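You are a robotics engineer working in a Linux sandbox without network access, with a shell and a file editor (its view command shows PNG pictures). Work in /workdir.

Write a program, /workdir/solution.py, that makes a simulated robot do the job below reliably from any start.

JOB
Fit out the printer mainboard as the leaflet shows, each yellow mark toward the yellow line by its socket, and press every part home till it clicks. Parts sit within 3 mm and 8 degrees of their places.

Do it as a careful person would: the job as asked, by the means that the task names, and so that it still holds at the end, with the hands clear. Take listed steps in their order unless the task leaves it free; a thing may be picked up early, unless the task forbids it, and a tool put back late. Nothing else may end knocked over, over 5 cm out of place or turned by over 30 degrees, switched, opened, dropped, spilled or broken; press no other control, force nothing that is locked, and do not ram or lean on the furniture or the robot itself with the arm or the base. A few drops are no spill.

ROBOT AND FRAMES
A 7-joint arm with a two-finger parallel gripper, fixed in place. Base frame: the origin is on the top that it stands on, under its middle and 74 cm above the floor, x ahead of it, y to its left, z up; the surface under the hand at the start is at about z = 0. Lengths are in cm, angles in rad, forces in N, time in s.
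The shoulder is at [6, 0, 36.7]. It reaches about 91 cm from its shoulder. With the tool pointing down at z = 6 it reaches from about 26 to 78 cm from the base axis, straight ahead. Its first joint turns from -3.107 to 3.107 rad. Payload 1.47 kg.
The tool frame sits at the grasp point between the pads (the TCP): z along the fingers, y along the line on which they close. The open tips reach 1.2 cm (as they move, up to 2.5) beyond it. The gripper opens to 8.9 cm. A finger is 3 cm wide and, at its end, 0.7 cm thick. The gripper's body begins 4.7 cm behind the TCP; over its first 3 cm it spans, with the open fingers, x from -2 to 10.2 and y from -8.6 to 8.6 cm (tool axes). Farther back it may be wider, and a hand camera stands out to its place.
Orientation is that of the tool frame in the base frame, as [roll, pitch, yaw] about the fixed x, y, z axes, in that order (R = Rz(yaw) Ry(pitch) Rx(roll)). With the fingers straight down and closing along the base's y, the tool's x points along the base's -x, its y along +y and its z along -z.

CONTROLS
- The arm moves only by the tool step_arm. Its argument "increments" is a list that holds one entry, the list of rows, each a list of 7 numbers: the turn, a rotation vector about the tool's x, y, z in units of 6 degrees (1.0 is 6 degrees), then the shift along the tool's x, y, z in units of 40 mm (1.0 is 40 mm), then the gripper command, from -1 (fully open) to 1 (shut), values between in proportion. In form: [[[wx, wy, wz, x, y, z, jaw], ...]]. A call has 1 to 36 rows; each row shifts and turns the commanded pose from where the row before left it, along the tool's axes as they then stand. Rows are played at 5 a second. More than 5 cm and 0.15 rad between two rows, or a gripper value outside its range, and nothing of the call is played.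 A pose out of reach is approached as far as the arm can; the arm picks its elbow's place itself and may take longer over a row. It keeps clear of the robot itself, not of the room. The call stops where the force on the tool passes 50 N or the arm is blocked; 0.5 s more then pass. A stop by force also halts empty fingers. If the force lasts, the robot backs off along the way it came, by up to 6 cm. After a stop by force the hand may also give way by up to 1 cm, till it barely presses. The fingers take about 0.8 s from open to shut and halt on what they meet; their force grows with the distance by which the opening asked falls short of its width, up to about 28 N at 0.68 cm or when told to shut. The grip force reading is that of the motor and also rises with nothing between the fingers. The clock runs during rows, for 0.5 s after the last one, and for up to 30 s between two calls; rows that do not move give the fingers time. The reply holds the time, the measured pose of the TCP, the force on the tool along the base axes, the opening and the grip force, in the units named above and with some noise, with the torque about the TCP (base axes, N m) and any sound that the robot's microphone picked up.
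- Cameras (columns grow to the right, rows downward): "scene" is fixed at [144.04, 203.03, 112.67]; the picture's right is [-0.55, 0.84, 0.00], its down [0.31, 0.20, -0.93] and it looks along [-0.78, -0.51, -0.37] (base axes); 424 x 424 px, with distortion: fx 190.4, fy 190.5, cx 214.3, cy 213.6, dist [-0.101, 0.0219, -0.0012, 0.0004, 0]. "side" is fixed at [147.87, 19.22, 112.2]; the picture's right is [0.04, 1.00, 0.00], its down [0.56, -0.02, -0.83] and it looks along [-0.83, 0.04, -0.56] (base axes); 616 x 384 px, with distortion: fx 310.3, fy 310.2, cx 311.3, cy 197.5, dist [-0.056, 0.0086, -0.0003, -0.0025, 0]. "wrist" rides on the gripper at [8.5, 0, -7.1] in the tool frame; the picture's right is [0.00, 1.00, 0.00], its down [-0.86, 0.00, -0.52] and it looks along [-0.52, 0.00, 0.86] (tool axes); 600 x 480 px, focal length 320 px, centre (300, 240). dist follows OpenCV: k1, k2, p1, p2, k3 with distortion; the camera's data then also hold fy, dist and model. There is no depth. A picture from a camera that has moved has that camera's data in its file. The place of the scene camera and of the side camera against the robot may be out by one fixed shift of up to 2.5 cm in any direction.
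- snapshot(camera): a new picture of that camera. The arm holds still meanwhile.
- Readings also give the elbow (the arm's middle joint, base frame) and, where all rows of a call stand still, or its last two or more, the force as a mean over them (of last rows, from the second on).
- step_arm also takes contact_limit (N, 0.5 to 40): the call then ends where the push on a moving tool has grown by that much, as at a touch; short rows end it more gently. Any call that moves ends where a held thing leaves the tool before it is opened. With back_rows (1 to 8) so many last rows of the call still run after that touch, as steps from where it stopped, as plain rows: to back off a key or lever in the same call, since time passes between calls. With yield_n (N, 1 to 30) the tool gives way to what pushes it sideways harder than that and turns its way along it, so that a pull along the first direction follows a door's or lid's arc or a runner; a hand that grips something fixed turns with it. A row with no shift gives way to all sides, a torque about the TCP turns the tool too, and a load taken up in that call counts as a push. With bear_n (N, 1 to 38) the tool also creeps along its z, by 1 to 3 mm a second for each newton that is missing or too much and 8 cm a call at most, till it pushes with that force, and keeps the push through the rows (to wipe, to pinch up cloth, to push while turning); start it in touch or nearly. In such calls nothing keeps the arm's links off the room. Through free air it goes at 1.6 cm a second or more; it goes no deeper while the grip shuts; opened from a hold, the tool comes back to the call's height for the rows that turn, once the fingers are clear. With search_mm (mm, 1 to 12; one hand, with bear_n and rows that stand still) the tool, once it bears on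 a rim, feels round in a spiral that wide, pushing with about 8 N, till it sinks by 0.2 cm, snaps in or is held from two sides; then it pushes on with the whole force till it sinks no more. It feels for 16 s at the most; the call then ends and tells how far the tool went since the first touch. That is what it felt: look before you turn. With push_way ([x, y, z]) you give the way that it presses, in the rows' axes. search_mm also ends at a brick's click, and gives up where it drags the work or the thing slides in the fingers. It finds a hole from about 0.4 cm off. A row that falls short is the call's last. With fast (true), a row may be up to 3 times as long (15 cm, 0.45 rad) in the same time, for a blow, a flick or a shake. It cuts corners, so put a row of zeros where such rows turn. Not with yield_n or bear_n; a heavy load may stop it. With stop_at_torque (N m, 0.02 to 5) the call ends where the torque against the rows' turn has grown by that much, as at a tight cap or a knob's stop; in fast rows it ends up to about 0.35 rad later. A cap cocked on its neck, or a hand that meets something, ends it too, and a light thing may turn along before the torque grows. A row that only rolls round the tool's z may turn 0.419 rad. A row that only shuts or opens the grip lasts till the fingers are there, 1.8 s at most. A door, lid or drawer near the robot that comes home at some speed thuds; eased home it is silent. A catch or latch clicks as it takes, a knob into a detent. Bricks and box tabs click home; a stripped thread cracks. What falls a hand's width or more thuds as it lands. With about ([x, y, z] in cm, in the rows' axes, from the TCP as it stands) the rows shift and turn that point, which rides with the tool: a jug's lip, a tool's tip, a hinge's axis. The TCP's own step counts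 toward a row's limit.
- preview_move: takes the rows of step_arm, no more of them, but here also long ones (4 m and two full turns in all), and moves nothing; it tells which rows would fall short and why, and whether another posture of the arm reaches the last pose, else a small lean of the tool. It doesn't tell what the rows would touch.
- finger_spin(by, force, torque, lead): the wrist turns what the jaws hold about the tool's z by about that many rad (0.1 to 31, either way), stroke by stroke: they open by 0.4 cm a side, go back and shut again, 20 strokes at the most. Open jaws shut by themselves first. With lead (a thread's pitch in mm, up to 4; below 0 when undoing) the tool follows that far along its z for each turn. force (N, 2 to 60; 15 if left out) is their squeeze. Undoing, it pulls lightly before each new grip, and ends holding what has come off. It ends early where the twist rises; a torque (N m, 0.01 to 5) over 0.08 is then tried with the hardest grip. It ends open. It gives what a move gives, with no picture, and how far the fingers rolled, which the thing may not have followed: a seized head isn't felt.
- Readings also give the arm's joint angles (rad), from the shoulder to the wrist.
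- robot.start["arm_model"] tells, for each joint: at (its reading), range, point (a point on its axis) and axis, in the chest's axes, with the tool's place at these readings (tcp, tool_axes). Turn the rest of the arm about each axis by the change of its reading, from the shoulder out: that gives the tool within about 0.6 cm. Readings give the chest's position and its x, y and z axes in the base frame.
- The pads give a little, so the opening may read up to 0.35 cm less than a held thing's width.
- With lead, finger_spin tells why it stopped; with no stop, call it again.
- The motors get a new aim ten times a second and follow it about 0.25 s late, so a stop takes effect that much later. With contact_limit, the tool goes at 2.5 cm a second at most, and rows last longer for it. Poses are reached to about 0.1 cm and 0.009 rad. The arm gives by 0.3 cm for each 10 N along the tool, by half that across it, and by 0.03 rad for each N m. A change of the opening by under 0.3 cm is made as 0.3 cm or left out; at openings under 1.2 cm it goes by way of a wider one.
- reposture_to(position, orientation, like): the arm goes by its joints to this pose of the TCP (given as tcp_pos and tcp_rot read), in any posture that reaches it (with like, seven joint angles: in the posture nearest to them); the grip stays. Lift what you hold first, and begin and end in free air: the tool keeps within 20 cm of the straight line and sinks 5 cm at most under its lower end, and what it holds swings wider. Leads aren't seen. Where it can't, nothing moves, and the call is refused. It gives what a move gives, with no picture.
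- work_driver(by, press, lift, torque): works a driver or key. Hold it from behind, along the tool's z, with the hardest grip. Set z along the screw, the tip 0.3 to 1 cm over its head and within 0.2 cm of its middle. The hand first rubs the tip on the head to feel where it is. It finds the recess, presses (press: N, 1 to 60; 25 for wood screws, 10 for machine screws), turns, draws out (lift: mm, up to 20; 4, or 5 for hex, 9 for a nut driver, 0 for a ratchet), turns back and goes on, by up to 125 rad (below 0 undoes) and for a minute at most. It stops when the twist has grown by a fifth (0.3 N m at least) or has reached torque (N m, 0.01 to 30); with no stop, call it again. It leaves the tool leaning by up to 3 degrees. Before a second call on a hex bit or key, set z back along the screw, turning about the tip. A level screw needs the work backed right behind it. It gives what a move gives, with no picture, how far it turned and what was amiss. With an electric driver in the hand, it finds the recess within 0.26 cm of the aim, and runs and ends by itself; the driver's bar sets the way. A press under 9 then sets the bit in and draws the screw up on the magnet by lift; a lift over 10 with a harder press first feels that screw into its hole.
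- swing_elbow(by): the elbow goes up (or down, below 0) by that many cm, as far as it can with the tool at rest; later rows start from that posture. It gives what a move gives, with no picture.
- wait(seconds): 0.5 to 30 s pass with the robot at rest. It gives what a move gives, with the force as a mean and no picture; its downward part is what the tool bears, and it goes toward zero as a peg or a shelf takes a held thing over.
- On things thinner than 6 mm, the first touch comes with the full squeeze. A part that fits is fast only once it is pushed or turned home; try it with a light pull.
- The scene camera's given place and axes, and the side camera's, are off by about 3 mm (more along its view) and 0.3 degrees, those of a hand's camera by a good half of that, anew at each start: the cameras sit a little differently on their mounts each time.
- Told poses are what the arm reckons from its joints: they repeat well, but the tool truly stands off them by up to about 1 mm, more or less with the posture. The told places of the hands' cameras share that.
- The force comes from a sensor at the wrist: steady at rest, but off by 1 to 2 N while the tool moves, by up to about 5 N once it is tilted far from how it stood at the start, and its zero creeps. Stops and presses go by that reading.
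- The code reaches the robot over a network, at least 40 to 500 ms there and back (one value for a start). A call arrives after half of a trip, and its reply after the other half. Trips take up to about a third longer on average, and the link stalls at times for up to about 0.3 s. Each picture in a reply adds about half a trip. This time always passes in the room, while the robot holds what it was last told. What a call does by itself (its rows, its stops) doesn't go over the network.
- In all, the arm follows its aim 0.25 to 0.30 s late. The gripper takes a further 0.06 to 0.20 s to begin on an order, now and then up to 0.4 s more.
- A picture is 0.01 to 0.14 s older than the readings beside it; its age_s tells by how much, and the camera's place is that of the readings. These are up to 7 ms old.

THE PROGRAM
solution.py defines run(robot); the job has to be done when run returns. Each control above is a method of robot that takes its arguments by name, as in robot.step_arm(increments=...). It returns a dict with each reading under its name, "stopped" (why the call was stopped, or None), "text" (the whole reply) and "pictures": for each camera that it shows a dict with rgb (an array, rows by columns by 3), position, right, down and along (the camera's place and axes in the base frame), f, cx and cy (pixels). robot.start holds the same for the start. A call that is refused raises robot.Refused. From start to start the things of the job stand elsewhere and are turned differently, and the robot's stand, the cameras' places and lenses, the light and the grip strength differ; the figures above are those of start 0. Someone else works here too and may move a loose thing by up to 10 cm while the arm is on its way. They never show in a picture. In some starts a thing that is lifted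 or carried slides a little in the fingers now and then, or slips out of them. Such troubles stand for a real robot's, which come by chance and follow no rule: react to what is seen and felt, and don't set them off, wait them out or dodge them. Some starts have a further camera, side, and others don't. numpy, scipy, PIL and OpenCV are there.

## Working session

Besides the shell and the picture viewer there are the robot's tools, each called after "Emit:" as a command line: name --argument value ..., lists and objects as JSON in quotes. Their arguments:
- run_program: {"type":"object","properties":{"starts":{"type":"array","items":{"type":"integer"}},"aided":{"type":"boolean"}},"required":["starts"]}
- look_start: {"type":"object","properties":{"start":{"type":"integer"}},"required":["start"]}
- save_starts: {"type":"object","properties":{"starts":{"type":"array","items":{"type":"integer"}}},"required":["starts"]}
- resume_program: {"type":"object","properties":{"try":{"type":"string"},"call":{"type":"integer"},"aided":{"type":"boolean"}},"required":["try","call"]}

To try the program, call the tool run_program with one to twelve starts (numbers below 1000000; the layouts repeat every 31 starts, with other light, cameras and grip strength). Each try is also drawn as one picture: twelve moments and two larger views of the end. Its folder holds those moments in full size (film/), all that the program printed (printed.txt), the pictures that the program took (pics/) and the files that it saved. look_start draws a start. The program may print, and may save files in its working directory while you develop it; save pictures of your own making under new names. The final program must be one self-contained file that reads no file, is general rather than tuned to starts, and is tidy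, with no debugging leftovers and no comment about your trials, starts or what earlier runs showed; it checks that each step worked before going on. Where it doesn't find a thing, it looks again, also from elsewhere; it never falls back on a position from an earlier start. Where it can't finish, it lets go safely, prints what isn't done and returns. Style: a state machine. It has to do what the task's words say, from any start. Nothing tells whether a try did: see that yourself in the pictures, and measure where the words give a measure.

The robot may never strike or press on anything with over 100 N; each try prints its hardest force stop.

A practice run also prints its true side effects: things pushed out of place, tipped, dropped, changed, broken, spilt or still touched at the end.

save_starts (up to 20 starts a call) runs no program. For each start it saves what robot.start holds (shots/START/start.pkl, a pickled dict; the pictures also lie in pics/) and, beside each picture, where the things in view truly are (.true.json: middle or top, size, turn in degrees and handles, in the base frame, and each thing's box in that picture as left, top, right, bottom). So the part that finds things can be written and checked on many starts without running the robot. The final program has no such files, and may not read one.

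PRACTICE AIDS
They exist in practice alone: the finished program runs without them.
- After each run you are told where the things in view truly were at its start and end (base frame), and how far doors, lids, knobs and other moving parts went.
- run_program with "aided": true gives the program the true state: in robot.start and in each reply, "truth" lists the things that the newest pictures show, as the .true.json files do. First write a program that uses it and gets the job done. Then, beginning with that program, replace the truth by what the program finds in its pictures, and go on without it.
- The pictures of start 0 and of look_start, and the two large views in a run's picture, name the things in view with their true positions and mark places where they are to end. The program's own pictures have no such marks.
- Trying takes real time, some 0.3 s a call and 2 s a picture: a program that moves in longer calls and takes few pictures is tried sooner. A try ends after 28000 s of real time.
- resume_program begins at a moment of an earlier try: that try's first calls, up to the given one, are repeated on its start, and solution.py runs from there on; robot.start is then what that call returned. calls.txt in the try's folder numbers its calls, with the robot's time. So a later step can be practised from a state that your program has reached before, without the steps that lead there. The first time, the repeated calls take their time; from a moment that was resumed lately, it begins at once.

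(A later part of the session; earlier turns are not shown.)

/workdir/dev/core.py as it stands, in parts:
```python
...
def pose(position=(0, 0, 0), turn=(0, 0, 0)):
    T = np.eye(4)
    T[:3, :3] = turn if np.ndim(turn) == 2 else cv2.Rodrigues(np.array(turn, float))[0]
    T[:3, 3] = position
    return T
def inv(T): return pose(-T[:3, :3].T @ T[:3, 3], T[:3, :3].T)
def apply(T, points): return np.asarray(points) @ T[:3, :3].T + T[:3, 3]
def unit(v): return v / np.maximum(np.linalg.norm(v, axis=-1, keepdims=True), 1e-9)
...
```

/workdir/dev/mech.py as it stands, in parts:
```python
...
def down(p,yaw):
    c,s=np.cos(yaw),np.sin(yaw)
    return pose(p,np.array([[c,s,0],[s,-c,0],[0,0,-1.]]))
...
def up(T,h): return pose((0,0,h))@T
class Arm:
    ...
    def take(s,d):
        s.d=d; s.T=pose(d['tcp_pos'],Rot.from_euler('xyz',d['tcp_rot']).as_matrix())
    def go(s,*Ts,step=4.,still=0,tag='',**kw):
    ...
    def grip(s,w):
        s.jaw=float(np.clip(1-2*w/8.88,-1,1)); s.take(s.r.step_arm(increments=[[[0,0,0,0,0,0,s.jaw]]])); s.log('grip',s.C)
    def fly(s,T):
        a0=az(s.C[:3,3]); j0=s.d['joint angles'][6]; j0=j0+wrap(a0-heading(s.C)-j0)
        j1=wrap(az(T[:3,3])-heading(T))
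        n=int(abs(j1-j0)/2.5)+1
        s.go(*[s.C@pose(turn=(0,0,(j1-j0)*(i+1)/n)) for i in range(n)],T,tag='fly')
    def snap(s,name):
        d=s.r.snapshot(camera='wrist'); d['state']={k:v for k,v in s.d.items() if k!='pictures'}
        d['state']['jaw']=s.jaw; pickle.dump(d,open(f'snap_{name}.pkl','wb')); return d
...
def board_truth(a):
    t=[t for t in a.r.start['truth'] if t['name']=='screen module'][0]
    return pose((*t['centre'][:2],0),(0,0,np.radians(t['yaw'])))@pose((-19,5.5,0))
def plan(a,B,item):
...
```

Emit:
run_program --starts '[3,5,6,8,9,28]' --aided true

```text
start 3: the program ran to its end; ended at 347 s after 216 calls; force stops 0; side effects: none; picture: runs/008_start3/film.png
truly, at the start (base frame, cm): stepper driver middle [25.0, -37.5, 2.9], turned -180.0 degrees; stepper driver middle [19.2, -37.5, 2.9], turned -180.0 degrees; stepper driver middle [13.4, -37.5, 2.9], turned -90.0 degrees; stepper driver middle [19.2, -30.5, 2.9], turned 90.0 degrees; stepper driver middle [13.4, -30.5, 2.9], turned -180.0 degrees; plug-in relay middle [62.8, -37.5, 3.0], turned -180.0 degrees; red fuse middle [62.8, -23.5, 2.8], turned -180.0 degrees; blue fuse middle [62.8, -30.5, 2.8], turned -90.0 degrees; purple processor module middle [57.0, -34.4, 2.7], turned -90.0 degrees; teal radio module middle [25.0, -30.5, 2.6], turned -180.0 degrees; green terminal plug middle [68.6, -37.5, 3.0], turned -180.0 degrees; green terminal plug middle [68.6, -30.5, 3.0], turned -90.0 degrees; green terminal plug middle [68.6, -23.4, 3.0], turned -180.0 degrees; screen module middle [22.0, -23.5, 2.6], turned -180.0 degrees; menu wheel middle [16.7, -15.9, 0.8], turned 170.0 degrees; mainboard leaflet middle [33.7, -53.4, 13.3], turned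 179.0 degrees
truly, at the end (base frame, cm): stepper driver middle [43.4, -33.4, 3.9], turned -180.0 degrees; stepper driver middle [40.5, -33.4, 4.0], turned -180.0 degrees; stepper driver middle [37.7, -33.4, 4.0], turned -179.0 degrees; stepper driver middle [35.0, -33.4, 3.9], turned 180.0 degrees; stepper driver middle [32.2, -33.4, 3.9], turned -180.0 degrees; plug-in relay middle [46.8, -33.3, 3.9], turned -180.0 degrees; red fuse middle [46.8, -28.9, 3.7], turned 180.0 degrees; blue fuse middle [46.8, -24.2, 4.1], turned 180.0 degrees; purple processor module middle [40.8, -28.8, 3.7], turned 180.0 degrees; teal radio module middle [36.7, -28.8, 3.3], turned 0.0 degrees; green terminal plug middle [68.5, -37.5, 3.0], turned 180.0 degrees; green terminal plug middle [50.4, -28.9, 3.9], turned 180.0 degrees; green terminal plug middle [49.7, -20.4, 2.1], turned -6.0 degrees; screen module middle [40.2, -24.2, 3.8], turned 180.0 degrees; printer mainboard middle [41.0, -28.8, 2.8], turned 180.0 degrees; mainboard kit board middle [40.9, -30.4, 1.3], turned 180.0 degrees
truly, parts that move: brown mailer front wall turns from 90 (shut) to 0 (open) degrees: 0 at the start, 0 to 0 on the way, 0 at the end
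] e [0.03 0.04 0.04] F [0.3, 0.2, -0.1] o 1.25 27.7 j3 1.194 t 313.0  
hover    [50.44, -28.92, 7.54] e [0.04 0.08 0.03] F [0.2, 0.1, -0.1] o 1.25 28.2 j3 1.155 t 314.4  
[('green terminal plug', [-9.4, -0.2, 5.3], 0, 0, [4.2, 6.4])]
touch    [50.38, -28.94, 6.93] e [-0.02  0.06  0.92] F [0.3, 0.0, 0.2] o 1.25 27.9 j3 1.141 t 316.6 stopped in row 5: the force on the tool changed by as much as was asked; the commanded pose now lies on the row's line, as far along as the tool got 
      h 0.72
B        [50.4, -29.0, 6.16] e [ 0.02 -0.06 -0.77] F [-6.0, 2.2, 30.0] o 1.25 27.8 j3 1.121 t 318.6  {'heard': 'snap'}
      h -0.05
ease     [50.36, -29.0, 6.17] e [-0.04  0.   -1.29] F [4.0, -1.2, 5.1] o 1.25 27.9 j3 1.114 t 319.7  
grip     [50.35, -29.0, 6.16] e [-0.05  0.   -1.3 ] F [0.4, 0.2, -0.1] o 1.97 0.0 j3 1.114 t 321.3  
up       [50.04, -28.96, 9.78] e [-0.36  0.04 -1.68] F [0.3, -0.6, 0.5] o 1.97 0.0 j3 1.171 t 322.4  
[('green terminal plug', [-9.3, -0.1, 3.9], 0, 0, [2.8, 5.0])]
== plug2 632
fly      [68.57, -23.4, 9.37] e [-0.03  0.1  -0.13] F [0.3, -0.2, -0.2] o 2.55 0.0 j3 1.103 t 324.8  
down     [68.5, -23.36, 5.24] e [-0.1   0.14 -0.04] F [0.2, 0.2, 0.1] o 2.55 0.0 j3 1.051 t 327.6  
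grip     [68.49, -23.36, 5.37] e [-0.08  0.1   0.1 ] F [0.1, 0.0, 0.2] o 1.25 28.2 j3 1.051 t 329.0  
lift     [68.5, -23.37, 9.17] e [-0.1   0.13 -0.01] F [0.3, 0.1, -0.1] o 1.25 27.9 j3 1.101 t 330.6  
fly      [50.43, -24.63, 9.14] e [ 0.03 -0.03 -0.07] F [0.3, 0.3, -0.3] o 1.25 27.7 j3 1.183 t 333.4  
hover    [50.4, -24.62, 7.47] e [ 0.   -0.02 -0.04] F [0.3, 0.2, 0.0] o 1.25 27.8 j3 1.143 t 334.6  
[('green terminal plug', [-9.4, -4.4, 5.1], 0, 0, [4.0, 6.3])]
touch    [50.48, -24.64, 6.84] e [ 0.08 -0.04  0.83] F [0.3, 0.3, 0.2] o 1.25 27.5 j3 1.127 t 337.0 stopped in row 6: the force on the tool changed by as much as was asked; the commanded pose now lies on the row's line, as far along as the tool got 
      h 0.63
C        [50.48, -24.62, 6.83] e [ 0.31 -0.15  1.39] F [-6.7, 1.3, 26.6] o 1.25 28.0 j3 1.122 t 338.8  
      h 0.62
ease     [50.4, -24.58, 6.83] e [-0.08  0.04  0.  ] F [-1.3, 0.9, 1.3] o 1.25 27.8 j3 1.117 t 339.8  
grip     [50.42, -24.59, 6.83] e [-0.06  0.03  0.  ] F [0.4, 0.1, 0.0] o 1.97 0.1 j3 1.117 t 341.2  
up       [50.39, -24.56, 10.85] e [-0.09  0.06  0.02] F [0.6, 0.0, -0.1] o 1.97 0.0 j3 1.206 t 342.2  
[]
fly      [40.96, -31.09, 16.06] e [-0.04 -0.09  0.06] F [0.4, -0.2, -0.3] o 8.87 0.2 j3 1.506 t 346.7  
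real 680.8404631614685

start 5: the program ran to its end; ended at 287 s after 211 calls; force stops 0; side effects: none; picture: runs/008_start5/film.png
truly, at the start (base frame, cm): stepper driver middle [22.5, 60.0, 2.9], turned 90.0 degrees; stepper driver middle [22.5, 65.8, 2.9], turned 90.0 degrees; stepper driver middle [22.5, 71.6, 2.9], turned -180.0 degrees; stepper driver middle [29.5, 65.8, 2.9], turned 0.0 degrees; stepper driver middle [29.5, 71.6, 2.9], turned 90.0 degrees; plug-in relay middle [22.5, 22.2, 3.0], turned 90.0 degrees; red fuse middle [36.5, 22.2, 2.8], turned 90.0 degrees; blue fuse middle [29.5, 22.2, 2.8], turned -180.0 degrees; purple processor module middle [25.5, 28.0, 2.7], turned 180.0 degrees; teal radio module middle [29.5, 60.0, 2.6], turned 90.0 degrees; green terminal plug middle [22.5, 16.4, 3.0], turned 90.0 degrees; green terminal plug middle [29.5, 16.4, 3.0], turned -180.0 degrees; green terminal plug middle [36.5, 16.4, 3.0], turned 90.0 degrees; screen module middle [36.5, 63.0, 2.6], turned 90.0 degrees; menu wheel middle [45.1, 58.7, 0.8], turned 167.0 degrees; printer mainboard middle [31.0, 44.0, 2.8], turned 90.0 degrees
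truly, at the end (base frame, cm): stepper driver middle [26.3, 41.5, 4.0], turned 89.0 degrees; stepper driver middle [26.3, 44.3, 4.0], turned 89.0 degrees; stepper driver middle [26.4, 50.1, 4.5], turned 90.0 degrees; plug-in relay middle [26.6, 38.1, 3.9], turned 90.0 degrees; red fuse middle [30.9, 38.1, 3.7], turned 90.0 degrees; blue fuse middle [34.6, 42.3, 2.8], turned 104.0 degrees; purple processor module middle [30.9, 44.3, 4.4], turned 90.0 degrees; teal radio module middle [30.9, 51.2, 3.9], turned 90.0 degrees; green terminal plug middle [26.5, 34.5, 3.9], turned 90.0 degrees; green terminal plug middle [30.6, 35.8, 3.3], turned -90.0 degrees; green terminal plug middle [28.2, 30.4, 2.0], turned -170.0 degrees; screen module middle [35.5, 44.3, 4.3], turned 90.0 degrees; printer mainboard middle [30.9, 43.9, 2.8], turned 90.0 degrees; mainboard kit board middle [29.5, 43.9, 1.3], turned 90.0 degrees; mainboard leaflet middle [6.0, 55.2, 13.3], turned 91.0 degrees
0.983 t 258.2  
fly      [30.95, 34.69, 9.2] e [-0.05  0.09 -0.01] F [0.0, 0.3, 0.2] o 1.25 28.0 j3 0.621 t 261.3  
hover    [30.96, 34.65, 7.52] e [-0.04  0.05  0.01] F [0.3, 0.2, 0.3] o 1.25 27.8 j3 0.564 t 262.4  
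[('green terminal plug', [-9.3, 0.4, 5.3], 0, 0, [4.2, 6.4])]
touch    [31.02, 34.6, 6.77] e [0.02 0.   0.76] F [0.0, 0.0, 0.8] o 1.25 28.2 j3 0.538 t 264.4 stopped in row 6: the force on the tool changed by as much as was asked; the commanded pose now lies on the row's line, as far along as the tool got 
      h 0.56
B        [31.1, 34.73, 6.77] e [0.08 0.13 0.  ] F [-1.2, -2.3, 31.5] o 1.25 28.3 j3 0.532 t 266.2  
      h 0.56
ease     [30.72, 34.16, 6.76] e [-0.38 -0.57 -1.38] F [0.1, 0.2, 0.0] o 1.25 27.8 j3 0.536 t 267.0  
grip     [30.73, 34.18, 6.77] e [0.01 0.02 0.01] F [0.2, 0.4, 0.1] o 1.95 0.0 j3 0.536 t 268.0  
up       [30.77, 34.17, 10.68] e [ 0.05  0.01 -0.08] F [0.4, 0.2, 0.2] o 1.95 0.1 j3 0.66 t 268.9  
[('green terminal plug', [-8.0, 0.4, 3.3], -180, 100, [2.5, 4.1])]
== plug2 646
fly      [36.57, 16.3, 9.42] e [ 0.07 -0.1  -0.08] F [0.4, 0.0, 0.2] o 2.57 0.1 j3 0.658 t 271.0  
down     [36.47, 16.46, 5.29] e [-0.03  0.06  0.01] F [0.1, 0.1, 0.3] o 2.57 0.0 j3 0.4 t 272.6  
grip     [36.48, 16.29, 5.32] e [-0.01 -0.13  0.04] F [0.5, -2.8, 0.5] o 1.25 28.3 j3 0.396 t 273.8  
lift     [36.45, 16.33, 9.14] e [-0.05 -0.07 -0.04] F [0.2, 0.1, 0.2] o 1.25 27.6 j3 0.635 t 275.2  
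fly      [35.44, 34.62, 9.19] e [ 0.04  0.02 -0.02] F [0.0, 0.0, 0.5] o 1.25 27.6 j3 0.593 t 277.3  
hover    [35.39, 34.56, 7.52] e [-0.01 -0.04  0.01] F [-0.1, 0.2, 0.1] o 1.25 28.4 j3 0.552 t 278.3  
[('green terminal plug', [-9.4, -4.5, 5.2], 0, 0, [4.1, 6.3])]
touch    [35.38, 34.69, 6.8] e [-0.02  0.09  0.79] F [0.0, 0.4, 0.6] o 1.25 28.6 j3 0.532 t 280.3 stopped in row 6: the force on the tool changed by as much as was asked; the commanded pose now lies on the row's line, as far along as the tool got 
      h 0.59
C        [35.41, 34.7, 6.77] e [0.26 0.28 1.37] F [-4.1, -6.6, 31.6] o 1.25 27.8 j3 0.525 t 282.1  
      h 0.56
ease     [35.42, 34.69, 6.78] e [ 0.01 -0.01  0.01] F [-0.2, -0.1, 1.1] o 1.25 27.8 j3 0.529 t 283.1  
grip     [35.41, 34.69, 6.78] e [-0.   -0.01  0.01] F [-0.1, 0.3, 0.4] o 1.95 0.1 j3 0.529 t 284.7  
up       [35.31, 34.6, 10.75] e [-0.1  -0.1  -0.02] F [0.1, -0.1, 0.2] o 1.95 0.0 j3 0.627 t 285.5  
[]
fly      [28.99, 43.97, 15.97] e [-0.01 -0.03 -0.03] F [0.3, 0.2, 0.3] o 8.85 0.0 j3 0.703 t 287.2  
real 703.6703879833221

start 6: the program ran to its end; ended at 311 s after 221 calls; force stops 0; side effects: none; picture: runs/008_start6/film.png
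truly, at the start (base frame, cm): stepper driver middle [60.0, -22.5, 2.9], turned 0.0 degrees; stepper driver middle [65.8, -22.5, 2.9], turned 0.0 degrees; stepper driver middle [71.6, -22.5, 2.9], turned 90.0 degrees; stepper driver middle [65.8, -29.5, 2.9], turned -90.0 degrees; stepper driver middle [71.6, -29.5, 2.9], turned 0.0 degrees; teal radio module middle [60.0, -29.5, 2.6], turned 0.0 degrees; screen module middle [63.0, -36.5, 2.6], turned 0.0 degrees; menu wheel middle [63.9, -47.0, 0.9], turned -120.0 degrees; printer mainboard middle [44.0, -31.0, 2.8], turned 0.0 degrees; mainboard kit board middle [44.0, -29.5, 1.3], turned 0.0 degrees; mainboard leaflet middle [46.9, -4.8, 13.3], turned 2.0 degrees; gift tray middle [44.0, -32.0, -17.5], turned 0.0 degrees
truly, at the end (base frame, cm): stepper driver middle [41.4, -26.4, 4.0], turned 0.0 degrees; stepper driver middle [44.2, -26.4, 4.0], turned 1.0 degrees; stepper driver middle [47.0, -26.4, 3.9], turned 0.0 degrees; stepper driver middle [49.8, -26.4, 4.0], turned 0.0 degrees; stepper driver middle [52.6, -26.4, 4.0], turned -1.0 degrees; plug-in relay middle [38.0, -26.7, 3.9], turned 0.0 degrees; red fuse middle [38.0, -31.0, 3.7], turned 0.0 degrees; purple processor module middle [44.2, -31.0, 4.4], turned 0.0 degrees; teal radio module middle [51.2, -31.0, 3.6], turned 0.0 degrees; green terminal plug middle [35.2, -28.8, 3.1], turned -98.0 degrees; green terminal plug middle [31.3, -32.9, 2.0], turned -103.0 degrees; screen module middle [44.7, -35.6, 4.0], turned 0.0 degrees; printer mainboard middle [43.8, -31.0, 2.8], turned 0.0 degrees; mainboard kit board middle [43.8, -29.5, 1.3], turned 0.0 degrees; mainboard leaflet middle [46.9, -4.8, 13.3], turned 2.0 degrees; gift tray middle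 [44.0, -32.0, -17.5], turned 0.0 degrees
truly, parts that move: brown mailer front wall turns from 90 (shut) to 0 (open) degrees: 0 at the start, 0 to 0 on the way, 0 at the end
.5] o 1.24 15.2 j3 0.489 t 279.1  
fly      [34.72, -31.02, 9.16] e [ 0.12 -0.02 -0.05] F [-0.1, 0.0, -0.2] o 1.24 27.9 j3 0.298 t 282.0  
hover    [34.57, -31.02, 7.46] e [-0.03 -0.02 -0.05] F [0.6, 0.2, 0.2] o 1.24 28.0 j3 0.272 t 283.0  
[('green terminal plug', [-9.5, 0.2, 5.3], 0, 0, [4.2, 6.4])]
touch    [34.59, -31.12, 6.7] e [-0.01 -0.12  0.69] F [0.4, 0.2, 0.2] o 1.24 28.0 j3 0.258 t 285.1 stopped in row 6: the force on the tool changed by as much as was asked; the commanded pose now lies on the row's line, as far along as the tool got 
      h 0.49
B        [34.54, -31.08, 6.68] e [-0.05  0.04 -0.02] F [-1.8, 2.2, 29.4] o 1.24 27.5 j3 0.258 t 286.9  
      h 0.47
ease     [34.23, -30.78, 6.68] e [-0.31  0.3  -1.28] F [1.4, -1.5, 3.7] o 1.24 27.9 j3 0.257 t 287.7  
grip     [34.23, -30.77, 6.67] e [-0.31  0.31 -1.29] F [0.2, -0.1, -0.2] o 1.96 0.0 j3 0.257 t 289.3  
up       [34.19, -30.56, 10.49] e [-0.35  0.52 -1.47] F [0.0, -0.2, -0.3] o 1.96 0.1 j3 0.325 t 290.3  
[]
== plug2 660
fly      [16.36, -36.57, 9.59] e [-0.04 -0.07  0.09] F [0.1, 0.0, -0.1] o 2.56 0.0 j3 0.227 t 292.4  
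down     [16.37, -36.63, 5.35] e [-0.03 -0.13  0.07] F [0.0, 0.0, 0.0] o 2.56 0.1 j3 0.136 t 293.9  
grip     [16.36, -36.59, 5.37] e [-0.03 -0.05  0.07] F [-1.8, 0.1, 0.1] o 1.24 28.1 j3 0.133 t 295.1  
lift     [16.45, -36.51, 9.26] e [ 0.05 -0.01  0.08] F [0.0, -0.1, -0.4] o 1.24 27.4 j3 0.209 t 296.5  
fly      [34.57, -35.45, 9.2] e [-0.03 -0.05 -0.01] F [0.1, 0.0, -0.2] o 1.24 27.6 j3 0.248 t 299.3  
hover    [34.64, -35.39, 7.63] e [0.04 0.01 0.12] F [-0.1, -0.1, 0.0] o 1.24 27.7 j3 0.255 t 301.0  
[('green terminal plug', [-9.4, -4.4, 5.3], 0, 1, [4.1, 6.4])]
touch    [34.7, -35.39, 6.85] e [0.1  0.01 0.84] F [0.1, -0.3, -0.2] o 1.24 27.9 j3 0.241 t 303.0 stopped in row 6: the force on the tool changed by as much as was asked; the commanded pose now lies on the row's line, as far along as the tool got 
      h 0.64
C        [34.69, -35.41, 6.82] e [ 0.21 -0.29  1.37] F [-4.2, 5.4, 28.9] o 1.24 28.2 j3 0.237 t 304.6  
      h 0.61
ease     [34.47, -35.38, 6.89] e [-0.22  0.03  0.07] F [-2.8, 0.5, 2.6] o 1.24 27.8 j3 0.239 t 305.4  
grip     [34.47, -35.38, 6.91] e [-0.22  0.03  0.09] F [0.2, 0.1, -0.3] o 1.96 0.1 j3 0.239 t 307.3  
up       [34.61, -35.36, 10.88] e [-0.08  0.05  0.06] F [0.2, 0.2, -0.2] o 1.96 0.2 j3 0.288 t 308.3  
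[]
fly      [43.87, -29.08, 15.97] e [-0.13 -0.08 -0.03] F [-0.1, 0.0, -0.4] o 8.88 0.2 j3 0.349 t 310.8  
real 704.3116912841797

start 8: the program ran to its end; ended at 329 s after 213 calls; force stops 0; side effects: none; picture: runs/008_start8/film.png
truly, at the start (base frame, cm): plug-in relay middle [62.8, -32.5, 3.0], turned -180.0 degrees; red fuse middle [62.8, -18.5, 2.8], turned -180.0 degrees; blue fuse middle [62.8, -25.5, 2.8], turned -90.0 degrees; purple processor module middle [57.0, -29.4, 2.7], turned -90.0 degrees; green terminal plug middle [68.6, -32.5, 3.0], turned -180.0 degrees; green terminal plug middle [68.6, -25.5, 3.0], turned -90.0 degrees; green terminal plug middle [68.6, -18.4, 3.0], turned -180.0 degrees; screen module middle [22.0, -18.5, 2.6], turned -180.0 degrees
truly, at the end (base frame, cm): stepper driver middle [43.4, -28.5, 3.9], turned -180.0 degrees; stepper driver middle [40.6, -28.5, 4.0], turned 179.0 degrees; stepper driver middle [37.8, -28.5, 4.0], turned 180.0 degrees; stepper driver middle [33.7, -28.3, 3.8], turned -180.0 degrees; stepper driver middle [23.9, -28.5, 2.1], turned -56.0 degrees; plug-in relay middle [46.8, -28.3, 3.9], turned 180.0 degrees; red fuse middle [48.6, -22.9, 2.8], turned 178.0 degrees; blue fuse middle [53.5, -23.2, 1.7], turned -179.0 degrees; purple processor module middle [40.5, -23.9, 4.4], turned -180.0 degrees; teal radio module middle [36.6, -24.1, 3.3], turned 13.0 degrees; green terminal plug middle [50.4, -28.3, 3.9], turned -180.0 degrees; green terminal plug middle [50.3, -24.0, 3.9], turned 180.0 degrees; green terminal plug middle [50.3, -19.5, 3.9], turned 180.0 degrees; screen module middle [40.1, -19.3, 3.6], turned 180.0 degrees; printer mainboard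 middle [40.9, -23.9, 2.8], turned -180.0 degrees; mainboard kit board middle [41.0, -25.5, 1.3], turned -180.0 degrees
truly, parts that move: brown mailer left inner wall turns from 90 (shut) to 0 (open) degrees: 0 at the start, 0 to 0 on the way, 0 at the end
4, -23.97, 7.46] e [ 0.04  0.03 -0.05] F [-0.2, 0.4, -0.3] o 1.23 28.0 j3 -2.079 t 299.8  
[('green terminal plug', [-9.5, -0.1, 5.2], 0, 0, [4.1, 6.3])]
touch    [50.38, -23.98, 6.67] e [-0.02  0.02  0.66] F [-0.9, -0.1, 0.0] o 1.23 28.5 j3 -2.096 t 301.9 stopped in row 6: the force on the tool changed by as much as was asked; the commanded pose now lies on the row's line, as far along as the tool got 
      h 0.46
B        [50.41, -24.01, 6.11] e [ 0.03 -0.03 -0.56] F [-4.3, -0.1, 28.2] o 1.23 27.8 j3 -2.108 t 303.7  {'heard': 'snap'}
      h -0.1
ease     [50.3, -24.01, 6.11] e [-0.11  0.   -1.23] F [7.9, -3.3, 0.7] o 1.23 27.9 j3 -2.108 t 304.5  
grip     [50.32, -24.0, 6.11] e [-0.09  0.01 -1.23] F [-0.2, 0.2, 0.1] o 1.95 0.1 j3 -2.108 t 306.0  
up       [49.8, -23.88, 9.67] e [-0.61  0.13 -1.67] F [0.0, 0.1, -0.3] o 1.95 0.1 j3 -2.03 t 306.9  
[('green terminal plug', [-9.3, 0.0, 3.9], 0, 0, [2.8, 5.0])]
== plug2 624
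fly      [68.58, -18.47, 9.67] e [-0.02  0.03  0.17] F [0.0, 0.3, -0.4] o 2.55 0.1 j3 -2.117 t 309.9  
down     [68.59, -18.47, 5.34] e [-0.01  0.03  0.06] F [0.0, -0.1, 0.2] o 2.55 0.0 j3 -2.159 t 311.4  
grip     [68.58, -18.45, 5.32] e [-0.02  0.04  0.02] F [-0.3, 0.0, -0.1] o 1.23 27.6 j3 -2.161 t 312.7  
lift     [68.54, -18.5, 9.18] e [-0.06 -0.    0.  ] F [-0.4, 0.3, -0.2] o 1.23 27.9 j3 -2.122 t 314.1  
fly      [50.49, -19.65, 9.26] e [ 0.09 -0.05  0.05] F [-0.5, 0.0, -0.2] o 1.23 27.6 j3 -2.028 t 316.8  
hover    [50.34, -19.62, 7.46] e [-0.06 -0.02 -0.05] F [-0.4, 0.1, -0.3] o 1.23 28.1 j3 -2.07 t 318.6  
[('green terminal plug', [-9.4, -4.4, 5.2], 0, 0, [4.0, 6.3])]
touch    [50.33, -19.57, 6.67] e [-0.07  0.03  0.66] F [-0.3, -0.4, -0.2] o 1.23 28.1 j3 -2.087 t 320.7 stopped in row 7: the force on the tool changed by as much as was asked; the commanded pose now lies on the row's line, as far along as the tool got 
      h 0.46
C        [50.3, -19.56, 6.19] e [ 0.29 -0.13  0.92] F [-4.2, -0.9, 17.8] o 1.23 28.2 j3 -2.1 t 322.3  {'heard': 'snap'}
      h -0.02
ease     [50.3, -19.56, 6.19] e [0. 0. 0.] F [-0.1, 0.1, 0.0] o 1.23 27.5 j3 -2.1 t 323.2  
grip     [50.3, -19.56, 6.19] e [0. 0. 0.] F [-0.2, 0.2, -0.3] o 1.95 0.1 j3 -2.1 t 324.2  
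up       [50.31, -19.57, 10.18] e [ 0.01 -0.01 -0.01] F [-0.2, -0.2, -0.2] o 1.95 0.1 j3 -2.007 t 325.3  
[('green terminal plug', [-9.3, -4.5, 3.9], 0, 0, [2.8, 5.0])]
fly      [41.05, -25.96, 16.1] e [0.05 0.04 0.1 ] F [0.1, 0.0, -0.5] o 8.88 0.1 j3 -1.63 t 329.3  
real 663.5515103340149

start 9: the program ran to its end; ended at 328 s after 233 calls; force stops 0; side effects: none; picture: runs/008_start9/film.png
truly, at the start (base frame, cm): red fuse middle [41.5, -10.1, 2.8], turned 45.0 degrees; purple processor module middle [37.9, 1.7, 2.7], turned 135.0 degrees; screen module middle [70.3, 18.8, 2.6], turned 45.0 degrees; menu wheel middle [75.4, 14.9, 0.8], turned 114.0 degrees; printer mainboard middle [53.0, 9.2, 2.8], turned 45.0 degrees; mainboard kit board middle [52.0, 10.3, 1.3], turned 45.0 degrees
truly, at the end (base frame, cm): stepper driver middle [48.8, 11.7, 3.8], turned 45.0 degrees; stepper driver middle [50.9, 13.5, 3.8], turned 45.0 degrees; stepper driver middle [52.9, 15.5, 3.8], turned 45.0 degrees; stepper driver middle [54.9, 17.4, 3.8], turned 45.0 degrees; stepper driver middle [61.2, 23.3, 2.1], turned -161.0 degrees; plug-in relay middle [45.6, 8.2, 3.9], turned 45.0 degrees; red fuse middle [50.4, 6.3, 2.8], turned 49.0 degrees; blue fuse middle [50.5, 1.1, 2.8], turned 29.0 degrees; purple processor module middle [53.0, 9.3, 4.0], turned 45.0 degrees; teal radio module middle [58.1, 14.4, 3.6], turned 44.0 degrees; green terminal plug middle [43.1, 5.7, 3.9], turned 45.0 degrees; green terminal plug middle [47.0, 4.3, 3.1], turned -31.0 degrees; green terminal plug middle [47.8, 1.0, 3.3], turned -57.0 degrees; screen module middle [56.4, 6.2, 4.2], turned 46.0 degrees; menu wheel middle [63.4, 7.2, 2.2], turned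 -127.0 degrees; printer mainboard middle [52.9, 9.2, 2.8], turned 45.0 degrees
truly, parts that move: brown mailer back wall turns from 90 (shut) to 0 (open) degrees: -0 at the start, -0 to -0 on the way, -0 at the end; brown mailer front wall turns from 90 (shut) to 0 (open) degrees: 0 at the start, 0 to 0 on the way, 0 at the end
0.01 -0.03  0.01] F [0.2, -0.1, 0.0] o 1.28 28.4 j3 1.087 t 298.6  
fly      [46.31, 2.62, 9.19] e [-0.02  0.01 -0.02] F [-0.2, -0.1, 0.2] o 1.24 28.0 j3 0.688 t 301.7  
hover    [46.32, 2.62, 7.45] e [-0.01  0.01 -0.06] F [0.1, 0.2, -0.1] o 1.24 28.0 j3 0.637 t 302.7  
[('green terminal plug', [-9.35, 0.23, 5.1], 0, 1, [4.0, 6.3])]
touch    [46.4, 2.6, 6.81] e [ 0.07 -0.01  0.8 ] F [-0.2, -0.1, 0.9] o 1.24 28.3 j3 0.609 t 304.5 stopped in row 6: the force on the tool changed by as much as was asked; the commanded pose now lies on the row's line, as far along as the tool got 
      h 0.6
B        [46.43, 2.65, 6.8] e [ 0.03  0.05 -0.01] F [-2.1, -0.7, 29.0] o 1.24 28.0 j3 0.6 t 306.3  
      h 0.59
ease     [45.86, 2.55, 6.81] e [-0.57 -0.1  -1.25] F [0.2, 0.2, 0.6] o 1.24 28.0 j3 0.609 t 307.1  
grip     [45.87, 2.56, 6.81] e [0.01 0.01 0.  ] F [0.0, 0.0, 0.0] o 1.96 0.1 j3 0.606 t 308.7  
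up       [45.89, 2.53, 10.82] e [ 0.03 -0.02  0.01] F [0.2, 0.0, -0.1] o 1.96 0.1 j3 0.763 t 309.5  
[]
== plug2 743
fly      [37.4, -14.2, 9.57] e [ 0.05 -0.05  0.07] F [0.3, 0.1, 0.3] o 2.56 0.0 j3 0.763 t 311.8  
down     [37.4, -14.12, 5.26] e [ 0.05  0.03 -0.02] F [0.1, -0.1, 0.1] o 2.56 0.0 j3 0.466 t 313.3  
grip     [37.33, -14.23, 5.29] e [-0.03 -0.09  0.02] F [-1.9, -1.9, 0.6] o 1.24 27.8 j3 0.464 t 314.5  
lift     [37.29, -14.11, 9.2] e [-0.06  0.04  0.02] F [0.1, -0.1, 0.0] o 1.24 27.9 j3 0.724 t 315.9  
fly      [49.43, -0.44, 9.2] e [-0.01  0.06 -0.01] F [-0.1, 0.1, -0.1] o 1.24 28.2 j3 0.672 t 318.2  
hover    [49.5, -0.55, 7.48] e [ 0.06 -0.05 -0.03] F [0.1, -0.1, 0.0] o 1.24 27.9 j3 0.635 t 319.3  
[('green terminal plug', [-9.43, -4.51, 5.2], 0, 1, [4.1, 6.3])]
touch    [49.54, -0.61, 6.75] e [ 0.1  -0.11  0.74] F [0.2, 0.2, 0.4] o 1.24 27.9 j3 0.611 t 321.2 stopped in row 6: the force on the tool changed by as much as was asked; the commanded pose now lies on the row's line, as far along as the tool got 
      h 0.54
C        [49.5, -0.56, 6.73] e [0.31 0.05 1.38] F [-8.5, -1.8, 34.1] o 1.24 27.6 j3 0.6 t 322.8  
      h 0.52
ease     [49.36, -0.58, 6.79] e [-0.14 -0.02  0.06] F [-1.1, -1.5, 2.4] o 1.24 27.9 j3 0.599 t 323.6  
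grip     [49.42, -0.49, 6.68] e [-0.08  0.07 -0.05] F [0.0, 0.0, 0.3] o 1.96 0.0 j3 0.597 t 325.2  
up       [49.37, -0.53, 10.69] e [-0.13  0.03 -0.04] F [0.2, 0.1, 0.2] o 1.96 0.1 j3 0.717 t 326.0  
[]
fly      [51.45, 10.68, 16.01] e [-0.11  0.01  0.01] F [0.0, -0.1, 0.1] o 8.88 0.2 j3 0.855 t 327.7  
real 787.9362413883209

start 28: the program ran to its end; ended at 353 s after 216 calls; force stops 1, the hardest at 76 N; side effects: none; picture: runs/008_start28/film.png
truly, at the start (base frame, cm): stepper driver middle [20.0, -32.5, 2.9], turned -180.0 degrees; stepper driver middle [14.2, -32.5, 2.9], turned -180.0 degrees; stepper driver middle [14.2, -25.5, 2.9], turned 90.0 degrees; plug-in relay middle [57.8, -32.5, 3.0], turned -180.0 degrees; red fuse middle [57.8, -18.5, 2.8], turned -180.0 degrees; blue fuse middle [57.8, -25.5, 2.8], turned -90.0 degrees; purple processor module middle [52.0, -29.4, 2.7], turned -90.0 degrees; teal radio module middle [20.0, -25.5, 2.6], turned -180.0 degrees; green terminal plug middle [63.6, -32.5, 3.0], turned -180.0 degrees; green terminal plug middle [63.6, -25.5, 3.0], turned -90.0 degrees; green terminal plug middle [63.6, -18.4, 3.0], turned -180.0 degrees; screen module middle [17.0, -18.5, 2.6], turned -180.0 degrees; menu wheel middle [14.0, -14.6, 2.2], turned 178.0 degrees; mainboard leaflet middle [46.4, -49.8, 13.3], turned -177.0 degrees; printer mainboard middle [36.0, -24.0, 2.8], turned -180.0 degrees; mainboard kit board middle [36.0, -25.5, 1.3], turned -180.0 degrees
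truly, at the end (base frame, cm): stepper driver middle [38.3, -28.6, 3.9], turned -180.0 degrees; stepper driver middle [35.5, -28.6, 3.9], turned -180.0 degrees; stepper driver middle [32.7, -28.6, 3.9], turned -179.0 degrees; stepper driver middle [29.9, -28.6, 3.9], turned -180.0 degrees; stepper driver middle [27.1, -28.6, 3.9], turned 180.0 degrees; plug-in relay middle [41.7, -28.4, 3.9], turned -180.0 degrees; red fuse middle [41.7, -24.0, 3.7], turned 180.0 degrees; blue fuse middle [41.7, -19.5, 3.7], turned 180.0 degrees; purple processor module middle [35.5, -24.0, 4.4], turned -180.0 degrees; teal radio module middle [28.5, -24.0, 3.6], turned -180.0 degrees; green terminal plug middle [45.3, -28.4, 3.9], turned -180.0 degrees; green terminal plug middle [45.3, -23.9, 3.9], turned 180.0 degrees; screen module middle [16.9, -18.5, 2.6], turned 180.0 degrees; printer mainboard middle [35.9, -24.0, 2.8], turned -180.0 degrees; mainboard kit board middle [35.9, -25.5, 1.3], turned 180.0 degrees; mainboard leaflet middle [46.4, -49.8, 13.3], turned -177.0 degrees
truly, parts that move: brown mailer front wall turns from 90 (shut) to 0 (open) degrees: 0 at the start, 0 to 0 on the way, 0 at the end; brown mailer left inner wall turns from 90 (shut) to 0 (open) degrees: 0 at the start, 0 to 0 on the way, 0 at the end
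   0.04 0.02] F [0.6, 0.1, -0.4] o 1.26 27.5 j3 0.503 t 320.4  
hover    [45.46, -24.04, 7.48] e [ 0.06 -0.04 -0.03] F [0.6, 0.0, -0.2] o 1.26 28.0 j3 0.485 t 321.6  
[('green terminal plug', [-9.4, -0.1, 5.2], 0, 0, [4.1, 6.3])]
touch    [45.49, -24.02, 6.85] e [ 0.09 -0.02  0.84] F [0.6, 0.3, 0.1] o 1.26 27.9 j3 0.466 t 324.0 stopped in row 6: the force on the tool changed by as much as was asked; the commanded pose now lies on the row's line, as far along as the tool got 
      h 0.64
B        [45.38, -24.15, 6.17] e [-0.11 -0.13 -0.68] F [-1.5, 0.2, 23.8] o 1.26 27.8 j3 0.443 t 325.9  {'heard': 'snap'}
      h -0.04
ease     [45.3, -24.06, 6.19] e [-0.08  0.09 -1.01] F [7.2, -3.6, -1.9] o 1.26 27.5 j3 0.443 t 326.9  
grip     [45.3, -24.06, 6.18] e [-0.08  0.09 -1.02] F [0.8, -0.2, 0.0] o 1.96 0.1 j3 0.442 t 328.7  
up       [44.98, -23.72, 10.06] e [-0.4   0.43 -1.14] F [0.6, -0.2, 0.0] o 1.96 0.1 j3 0.527 t 329.7  
[('green terminal plug', [-9.3, -0.1, 3.9], 0, 0, [2.8, 5.0])]
== plug2 684
fly      [63.61, -18.81, 9.47] e [ 0.01 -0.31 -0.03] F [0.6, -0.5, -0.4] o 2.55 0.1 j3 0.48 t 332.1  
down     [63.66, -18.39, 5.28] e [0.06 0.11 0.  ] F [0.6, -0.1, -0.2] o 2.55 0.0 j3 0.442 t 334.0  
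grip     [63.6, -18.36, 5.29] e [-0.02  0.11  0.01] F [0.0, -0.2, 0.2] o 1.26 27.7 j3 0.442 t 335.3  
lift     [63.64, -18.37, 9.21] e [0.04 0.13 0.03] F [0.8, 0.0, -0.4] o 1.26 27.7 j3 0.49 t 337.0  
fly      [45.51, -19.53, 9.2] e [ 0.11  0.07 -0.01] F [0.5, 0.2, -0.4] o 1.26 27.7 j3 0.525 t 339.8  
hover    [45.34, -19.55, 7.51] e [-0.06  0.05  0.  ] F [0.5, 0.1, -0.3] o 1.26 28.0 j3 0.496 t 341.7  
[('green terminal plug', [-9.3, -4.3, 5.2], 0, 0, [4.1, 6.3])]
touch    [45.37, -19.53, 6.85] e [-0.03  0.07  0.84] F [-0.3, -0.1, 1.4] o 1.26 27.9 j3 0.475 t 343.8 stopped in row 5: the force on the tool changed by as much as was asked; the commanded pose now lies on the row's line, as far along as the tool got 
      h 0.64
C        [45.39, -19.51, 6.72] e [ 0.33 -0.14  1.27] F [-7.0, 3.3, 30.3] o 1.26 28.2 j3 0.461 t 345.6  
      h 0.51
ease     [45.4, -19.53, 6.72] e [ 0.01 -0.02  0.  ] F [-0.3, 0.0, 2.7] o 1.26 27.6 j3 0.466 t 346.6  
grip     [45.43, -19.54, 6.67] e [ 0.04 -0.03 -0.05] F [0.5, 0.2, -0.2] o 1.96 0.0 j3 0.456 t 347.7  
up       [45.43, -19.48, 10.62] e [ 0.04  0.03 -0.1 ] F [0.3, -0.1, -0.2] o 1.96 0.0 j3 0.55 t 348.7  
[]
fly      [36.01, -26.01, 16.0] e [ 0.01 -0.01  0.  ] F [0.4, -0.1, -0.4] o 8.88 0.1 j3 1.415 t 353.0  
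real 727.3248443603516
```

```bash
cd /workdir; cat > /tmp/s.py <<'E'
import re,glob
for r in sorted(glob.glob('runs/008*')):
    t=open(r+'/printed.txt').read(); print(r)
    for b in t.split('==')[1:]:
        L=b.split('\n'); o=[L[0].rsplit(' ',1)[0][:8]]
        for i,l in enumerate(L):
            if l.startswith('DROP'): o.append(re.sub(r"'[^']*', ",'',l)[:130])
            if l.startswith('hover') and L[i+1].startswith('[('): 
                q=eval(L[i+1])[0]; o.append(f'{q[1]} t{q[3]}')
            if l.startswith('      h'): o.append(l.split()[1])
            if l[:2] in('A ','B ','C '): o.append(l[0]+re.search(r'F (\[[^\]]*\])',l)[1].split(',')[2][:-3])
            if 'snap' in l: o.append('SNAP')
            if 'stopped' in l and not l.startswith(('touch','A ')): o.append(l.split()[0]+l.split('stopped')[1][:35])
        print(' '.join(o).replace(', ',','))
E
python3 /tmp/s.py; grep -h '^A ' runs/008_start{5,3}/printed.txt | cut -c30- | sed 's/o [0-9].*t [0-9.]* //' | head -7
```

```text
runs/008_start28
 relay [-5.8,4.4,5.2] t0 0.65 A 2 SNAP -0.04
 driver0 [-2.4,4.6,5.1] t1 0.16 B 29 SNAP 0.05
 driver1 [0.4,4.6,5.1] t0 0.23 C 30 SNAP 0.1
 driver2 [3.2,4.5,5.1] t0 0.22 A 0 SNAP 0.08
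 driver3 [6.1,4.6,5.2] t1 0.62 B -1 SNAP B in row 6: the force on the tool pa 0.02
 driver4 [8.8,4.6,5.1] t1 0.21 C 33 SNAP 0.06
 radio [7.5,-0.1,4.8] t1 0.73 A 1 SNAP -0.02
 process [0.3,-0.1,4.9] t0 0.74 B 30 0.45
 blue fu [-5.8,-4.5,5.1] t1 0.54 C 18 SNAP -0.11
 red fus [-5.7,0.0,5.1] t1 0.48 A 1 SNAP -0.17
 wheel
 screen DROP screen [18.5 -7.5 15.4] [([19.1,-5.5,2.6],0,0,[1.8,3.4])]
 plug0 [-9.3,4.5,5.1] t1 0.71 A 2 SNAP 0.04
 plug1 [-9.4,-0.1,5.2] t0 0.64 B 23 SNAP -0.04
 plug2 [-9.3,-4.3,5.2] t0 0.64 C 30 0.51
runs/008_start3
 relay [-5.8,4.4,5.2] t0 0.62 A 1 SNAP -0.03
 driver0 [-2.4,4.6,5.2] t0 0.18 B 28 SNAP 0.05
 driver1 [0.5,4.6,5.1] t0 0.57 C 29 0.55
 driver2 [3.2,4.5,5.1] t1 0.21 A 5 0.2
 driver3 [6.0,4.5,5.1] t1 0.24 B 30 SNAP 0.12
 driver4 [8.9,4.3,5.2] t0 0.21 C 30 SNAP 0.09
 radio [7.5,-0.1,4.9] t0 0.72 A 3 0.63
 process [0.2,0.0,4.9] t0 0.78 B 28 SNAP -0.02
 blue fu [-5.7,-4.5,5.1] t0 0.65 C 18 0.2
 red fus [-5.8,-0.1,5.1] t1 0.54 A 1 SNAP -0.03
 wheel
 screen [0.9,-4.9,4.7] t6 0.85 C 16 0.37
 plug0 DROP plug0 [-27.1   8.3   7.2] [([-27.5,8.5,3.0],0,0,[1.9,4.1]),([-27.5,1.4,3.0],90,0,[1.9,4.1])]
 plug1 [-9.4,-0.2,5.3] t0 0.72 B 30 SNAP -0.05
 plug2 [-9.4,-4.4,5.1] t0 0.63 C 26 0.62
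runs/008_start5
 relay [-5.8,4.5,5.2] t0 0.67 A 0 SNAP -0.03
 driver0 [-2.4,4.5,5.2] t0 0.64 B 29 0.57
 driver1 [0.4,4.6,5.2] t1 0.64 C 27 0.62
 driver2 DROP driver2 [26.4  8.4  8.4] [([27.5,8.5,2.9],90,0,[1.8,4.0]),([21.7,1.5,2.9],-90,0,[1.8,4.0]),([27.5,1.5,2.9],0
 driver3 [6.0,4.5,5.1] t1 0.65 B 28 0.56
 driver4 DROP driver4 [24.7  2.1  9.3] [([27.5,8.5,2.9],90,0,[1.8,4.0]),([27.5,1.5,2.9],0,0,[1.8,4.0])]
 radio [7.3,0.1,4.8] t0 0.72 A 10 0.55
 process [0.2,0.1,4.9] t0 0.62 B 26 0.54
 blue fu [-5.7,-4.1,5.0] t1 0.6 C 28 0.58
 red fus [-5.7,-0.1,5.1] t0 0.49 A 1 SNAP -0.12
 wheel
 screen [0.7,-4.5,4.9] t0 0.73 C 22 0.53
 plug0 [-9.3,4.4,5.4] t1 0.55 A 1 SNAP -0.11
 plug1 [-9.3,0.4,5.3] t0 0.56 B 31 0.56
 plug2 [-9.4,-4.5,5.2] t0 0.59 C 31 0.56
runs/008_start6
 relay [-5.8,4.5,5.1] t0 0.63 A 0 SNAP -0.06
 driver0 [-2.4,4.6,5.1] t0 0.61 B 29 0.59
 driver1 [0.4,4.7,5.1] t0 0.54 C 29 0.53
 driver2 [3.2,4.6,5.2] t0 0.63 A 0 SNAP 0.04
 driver3 [6.1,4.5,5.1] t1 0.67 B 28 0.64
 driver4 SNAP [8.8,4.6,5.2] t0 0.68 C 25 0.66
 radio [7.3,0.0,4.9] t1 0.63 A 0 SNAP -0.05
 process [0.3,0.0,5.0] t0 0.66 B 27 0.59
 blue fu [-5.8,-4.3,5.1] t0 0.53 C 28 0.52
 red fus [-5.8,0.1,5.0] t1 0.6 A 0 SNAP -0.04
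 wheel
 screen [0.7,-4.6,4.9] t0 0.71 C 17 0.36
 plug0 [-9.5,4.5,5.3] t1 0.58 A 2 0.54
 plug1 [-9.5,0.2,5.3] t0 0.49 B 29 0.47
 plug2 [-9.4,-4.4,5.3] t1 0.64 C 28 0.61
runs/008_start8
 relay [-5.9,4.4,5.2] t0 0.68 A -4 SNAP 0.04
 driver0 [-2.3,4.6,5.1] t0 0.26 B 28 SNAP 0.15
 driver1 [0.4,4.6,5.2] t0 0.85 C 24 0.65
 driver2 [3.2,4.6,4.9] t1 0.44 A 10 0.43
 driver3 [6.1,4.7,5.2] t0 0.56 B 30 0.54
 driver4 [8.8,4.7,5.6] t0 1.7 C 34 1.57
 radio [7.5,0.0,4.8] t0 0.76 A 6 0.62
 process [0.1,0.0,4.9] t0 0.69 B 27 0.43
 blue fu fly in row 11: the held thing left the DROP blue fuse [-6.1 -4.3  9.2] [([-12.5,-0.8,1.7],1,88,[1.4,2.0])]
 red fus fly in row 6: the held thing left the  DROP red fuse [-5.8  0.   9.1] [([-7.7,-1.1,2.8],-1,88,[2.5,3.1])]
 wheel
 screen [0.8,-4.6,4.9] t0 0.78 C 12 SNAP -0.04
 plug0 [-9.4,4.3,5.3] t0 0.49 A 1 SNAP -0.15
 plug1 [-9.5,-0.1,5.2] t0 0.46 B 28 SNAP -0.1
 plug2 [-9.4,-4.4,5.2] t0 0.46 C 17 SNAP -0.02
runs/008_start9
 relay [-5.75,4.4,5.2] t0 0.63 A 0 SNAP -0.04
 driver0 [-2.35,4.54,5.2] t0 0.66 B 27 0.55
 driver1 [0.47,4.54,5.2] t0 0.75 C 24 0.62
 driver2 [3.23,4.75,5.2] t1 1.03 A 7 0.56
 driver3 [6.06,4.33,5.1] t0 0.72 B 30 0.62
 driver4 [8.82,4.68,5.1] t2 0.72 C 20 0.61
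 radio [7.19,0.09,4.8] t1 0.79 A 0 SNAP 0.05
 process [-0.09,0.02,4.9] t0 0.67 B 28 0.52
 blue fu [-5.75,-4.23,5.1] t1 0.55 C 30 0.53
 red fus [-5.75,0.02,5.1] t1 0.51 A 1 -0.07
 wheel [7.83,-4.51,5.3] t0 0.91 B 19 -0.29
 screen [0.69,-4.58,4.9] t0 0.66 C 25 0.58
 plug0 [-9.35,4.47,5.2] t0 0.6 A 1 SNAP 0.01
 plug1 [-9.35,0.23,5.1] t1 0.6 B 29 0.59
 plug2 [-9.43,-4.51,5.2] t1 0.54 C 34 0.52
 e [ 0.   -0.36 -0.7 ] F [-0.5, 0.6, 0.5] stopped in row 3: it sank and bears again, or is held from two sides; the commanded pose is now the measured one {'the tool went since the first touch': [0.03, -0.37, -0.56], 'heard': 'snap'}
 e [ 0.01  0.02 -0.17] F [-2.0, -6.8, 10.9]  {'the tool went since the first touch': [0.0, 0.03, -0.12]}
e [-0.2  -0.21 -0.61] F [0.0, -0.7, 1.4] stopped in row 3: it sank and bears again, or is held from two sides; the commanded pose is now the measured one {'the tool went since the first touch': [-0.21, -0.22, -0.61], 'heard': 'snap'}
 [-0.02 -0.08 -0.66] F [-0.4, -1.5, 1.3] stopped in row 3: it sank and bears again, or is held from two sides; the commanded pose is now the measured one {'the tool went since the first touch': [-0.02, -0.07, -0.56], 'heard': 'snap'}
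] e [-0.02  0.1  -0.65] F [-0.2, 0.5, 1.0] stopped in row 3: it sank and bears again, or is held from two sides; the commanded pose is now the measured one {'the tool went since the first touch': [-0.03, 0.11, -0.61], 'heard': 'snap'}
] e [-0.1   0.07 -0.01] F [5.2, -3.0, 5.8]  {'the tool went since the first touch': [-0.13, 0.1, 0.01]}
] e [ 0.28  0.16 -0.09] F [-0.6, 1.3, 3.6] stopped in row 3: it sank and bears again, or is held from two sides; the commanded pose is now the measured one {'the tool went since the first touch': [0.24, 0.18, 0.08]}
```

```bash
cd /workdir; cat dev/core.py dev/mech.py > solution.py; cat >> solution.py <<'E'
LOG=None
import builtins
def print(*a,**k): builtins.print(*a,**k,file=LOG,flush=True)
def motion(a,robot):
    B=board_truth(a)
    def raw(rows,**kw):
        a.take(robot.step_arm(increments=[rows],**kw)); return a.T[:3,3].copy()
    a.fly(down((56,-8,20),0)); a.go(down((56,-8,8),0))
    for name,v,n in (('x',(.02,0,0),16),('-x',(-.02,0,0),10),('y',(0,.05,0),12),('z',(0,0,.05),14),('z2',(0,0,.2),10),('-z2',(0,0,-.2),10)):
        o=[]
        for i in range(n):
            a.C=a.C@pose(v); o.append(raw([[0,0,0,v[0]/4,v[1]/4,v[2]/4,-1]])-a.C[:3,3])
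        print('M',name); print((np.array(o).T*100).round().astype(int))
    a.grip(1.5)
    for th in (0,15,30,45,60,-15,-30,-45):
        T=down((56,-8,8),0)@pose(turn=(0,np.radians(th),0)); a.go(T); a.go(up(T,-4.4)); a.go(up(T,-6.5),step=.06,contact_limit=2.5); print('M tilt',th,a.T[2,3],a.d['contact_force'],a.d['moment']); a.go(T)
    for th in (15,30,45):
        T=down((56,-8,8),-np.pi/2)@pose(turn=(np.radians(th),0,0)); a.go(up(T,6)); a.go(up(T,-4.2)); a.go(up(T,-6.2),step=.06,contact_limit=2.5); print('M side',th,a.T[2,3],a.d['contact_force'],a.d['moment']); a.go(up(T,6))
    a.go(down((50,-10,20),0))
    print(robot.preview_move(increments=[[[0,0,0,10,0,0,0]]]))
    print(robot.preview_move(increments=[[[0,0,0,1,0,0,0]]]))
    a.take(robot.swing_elbow(by=20)); print(a.d['text'])
    a.take(robot.reposture_to(position=[30,-20,20],orientation=[3.1416,0,-1.],like=[-.7,0,0,2.5,0,.6,.3])); print(a.d['text'])
def probes(a,robot,which):
    B=board_truth(a)
    a.go(up(a.C,36-a.C[2,3])); a.go(pose(apply(B,(0,-3,36)),a.C[:3,:3])); a.fly(B@down((0,0,16),-np.pi/2)); a.take(robot.swing_elbow(by=20))
    for item in L:
        name,w=item[0],item[-1]
        if name not in which: continue
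        if name=='screen': item=('screen',(19,-5.5,0),(.8,-4.6),(0,.34),.42,0,2.23); w=2.23
        print('==',name); P,S,So=plan(a,B,item); Po=P@inv(S)@So
        a.jaw=1-2*(w+1.4)/8.88; a.fly(up(P,9.5-P[2,3])); a.go(up(P,1),up(P,.3),P,step=2); a.grip(0)
        G=inv(a.T)@Po; G[1,3]=(inv(P)@Po)[1,3]; G[:3,:3]=(inv(P)@Po)[:3,:3]
        a.go(up(P,.4),up(P,1),up(P,5.5),step=2); a.fly(up(S,3)); S=So@inv(G); top=1.1 if name=='wheel' else .85; a.go(up(S,top+.2),step=1)
        at=lambda:(inv(So)@a.T@G)[:3,3]
        for off in [(.2,0),(.12,0),(-.12,0),(-.06,0),(0,.2),(0,.12),(0,-.12),(0,-.06),(0,0)]:
            T=pose(So[:3,:3]@(*off,0))@S
            a.go(up(T,top),up(T,top-.6),step=.15); print('P',name,off,at().round(2),a.d['contact_force'],a.d.get('heard',''))
            if a.d.get('heard'): break
            if off!=(0,0): a.go(up(T,top),step=.3)
        u=unit(S[:3,3]*(1,1,0)-(6,0,0))
        for k in range(1,9):
            if a.d.get('heard') or a.d['contact_force'][2]>33: break
            a.go(pose(-u*.06*k-(0,0,.2*k))@up(T,top-.6)); print('P  press',at().round(2),a.d['contact_force'],a.d.get('heard',''))
        a.go(a.T.copy()); a.grip(w+.8); a.go(up(a.C,4)); d=a.snap(name)
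        print('P',[(apply(inv(B),t['centre']).round(2).tolist(),t['tilt'],t['foot_top_z']) for t in d['truth'] if np.hypot(*(np.array(t['centre'])-So[:3,3])[:2])<1.5 and t['size'][0]<6])
def run(robot):
    global LOG; LOG=open('log.txt','w'); a=Arm(robot); x=round(a.T[0,3])
    if x==30: motion(a,robot)
    else: probes(a,robot,{11:['relay','wheel'],40:['driver0','radio'],7:['processor','screen'],26:['red fuse','plug0']}[x])
E
```

```text
(no output)
```

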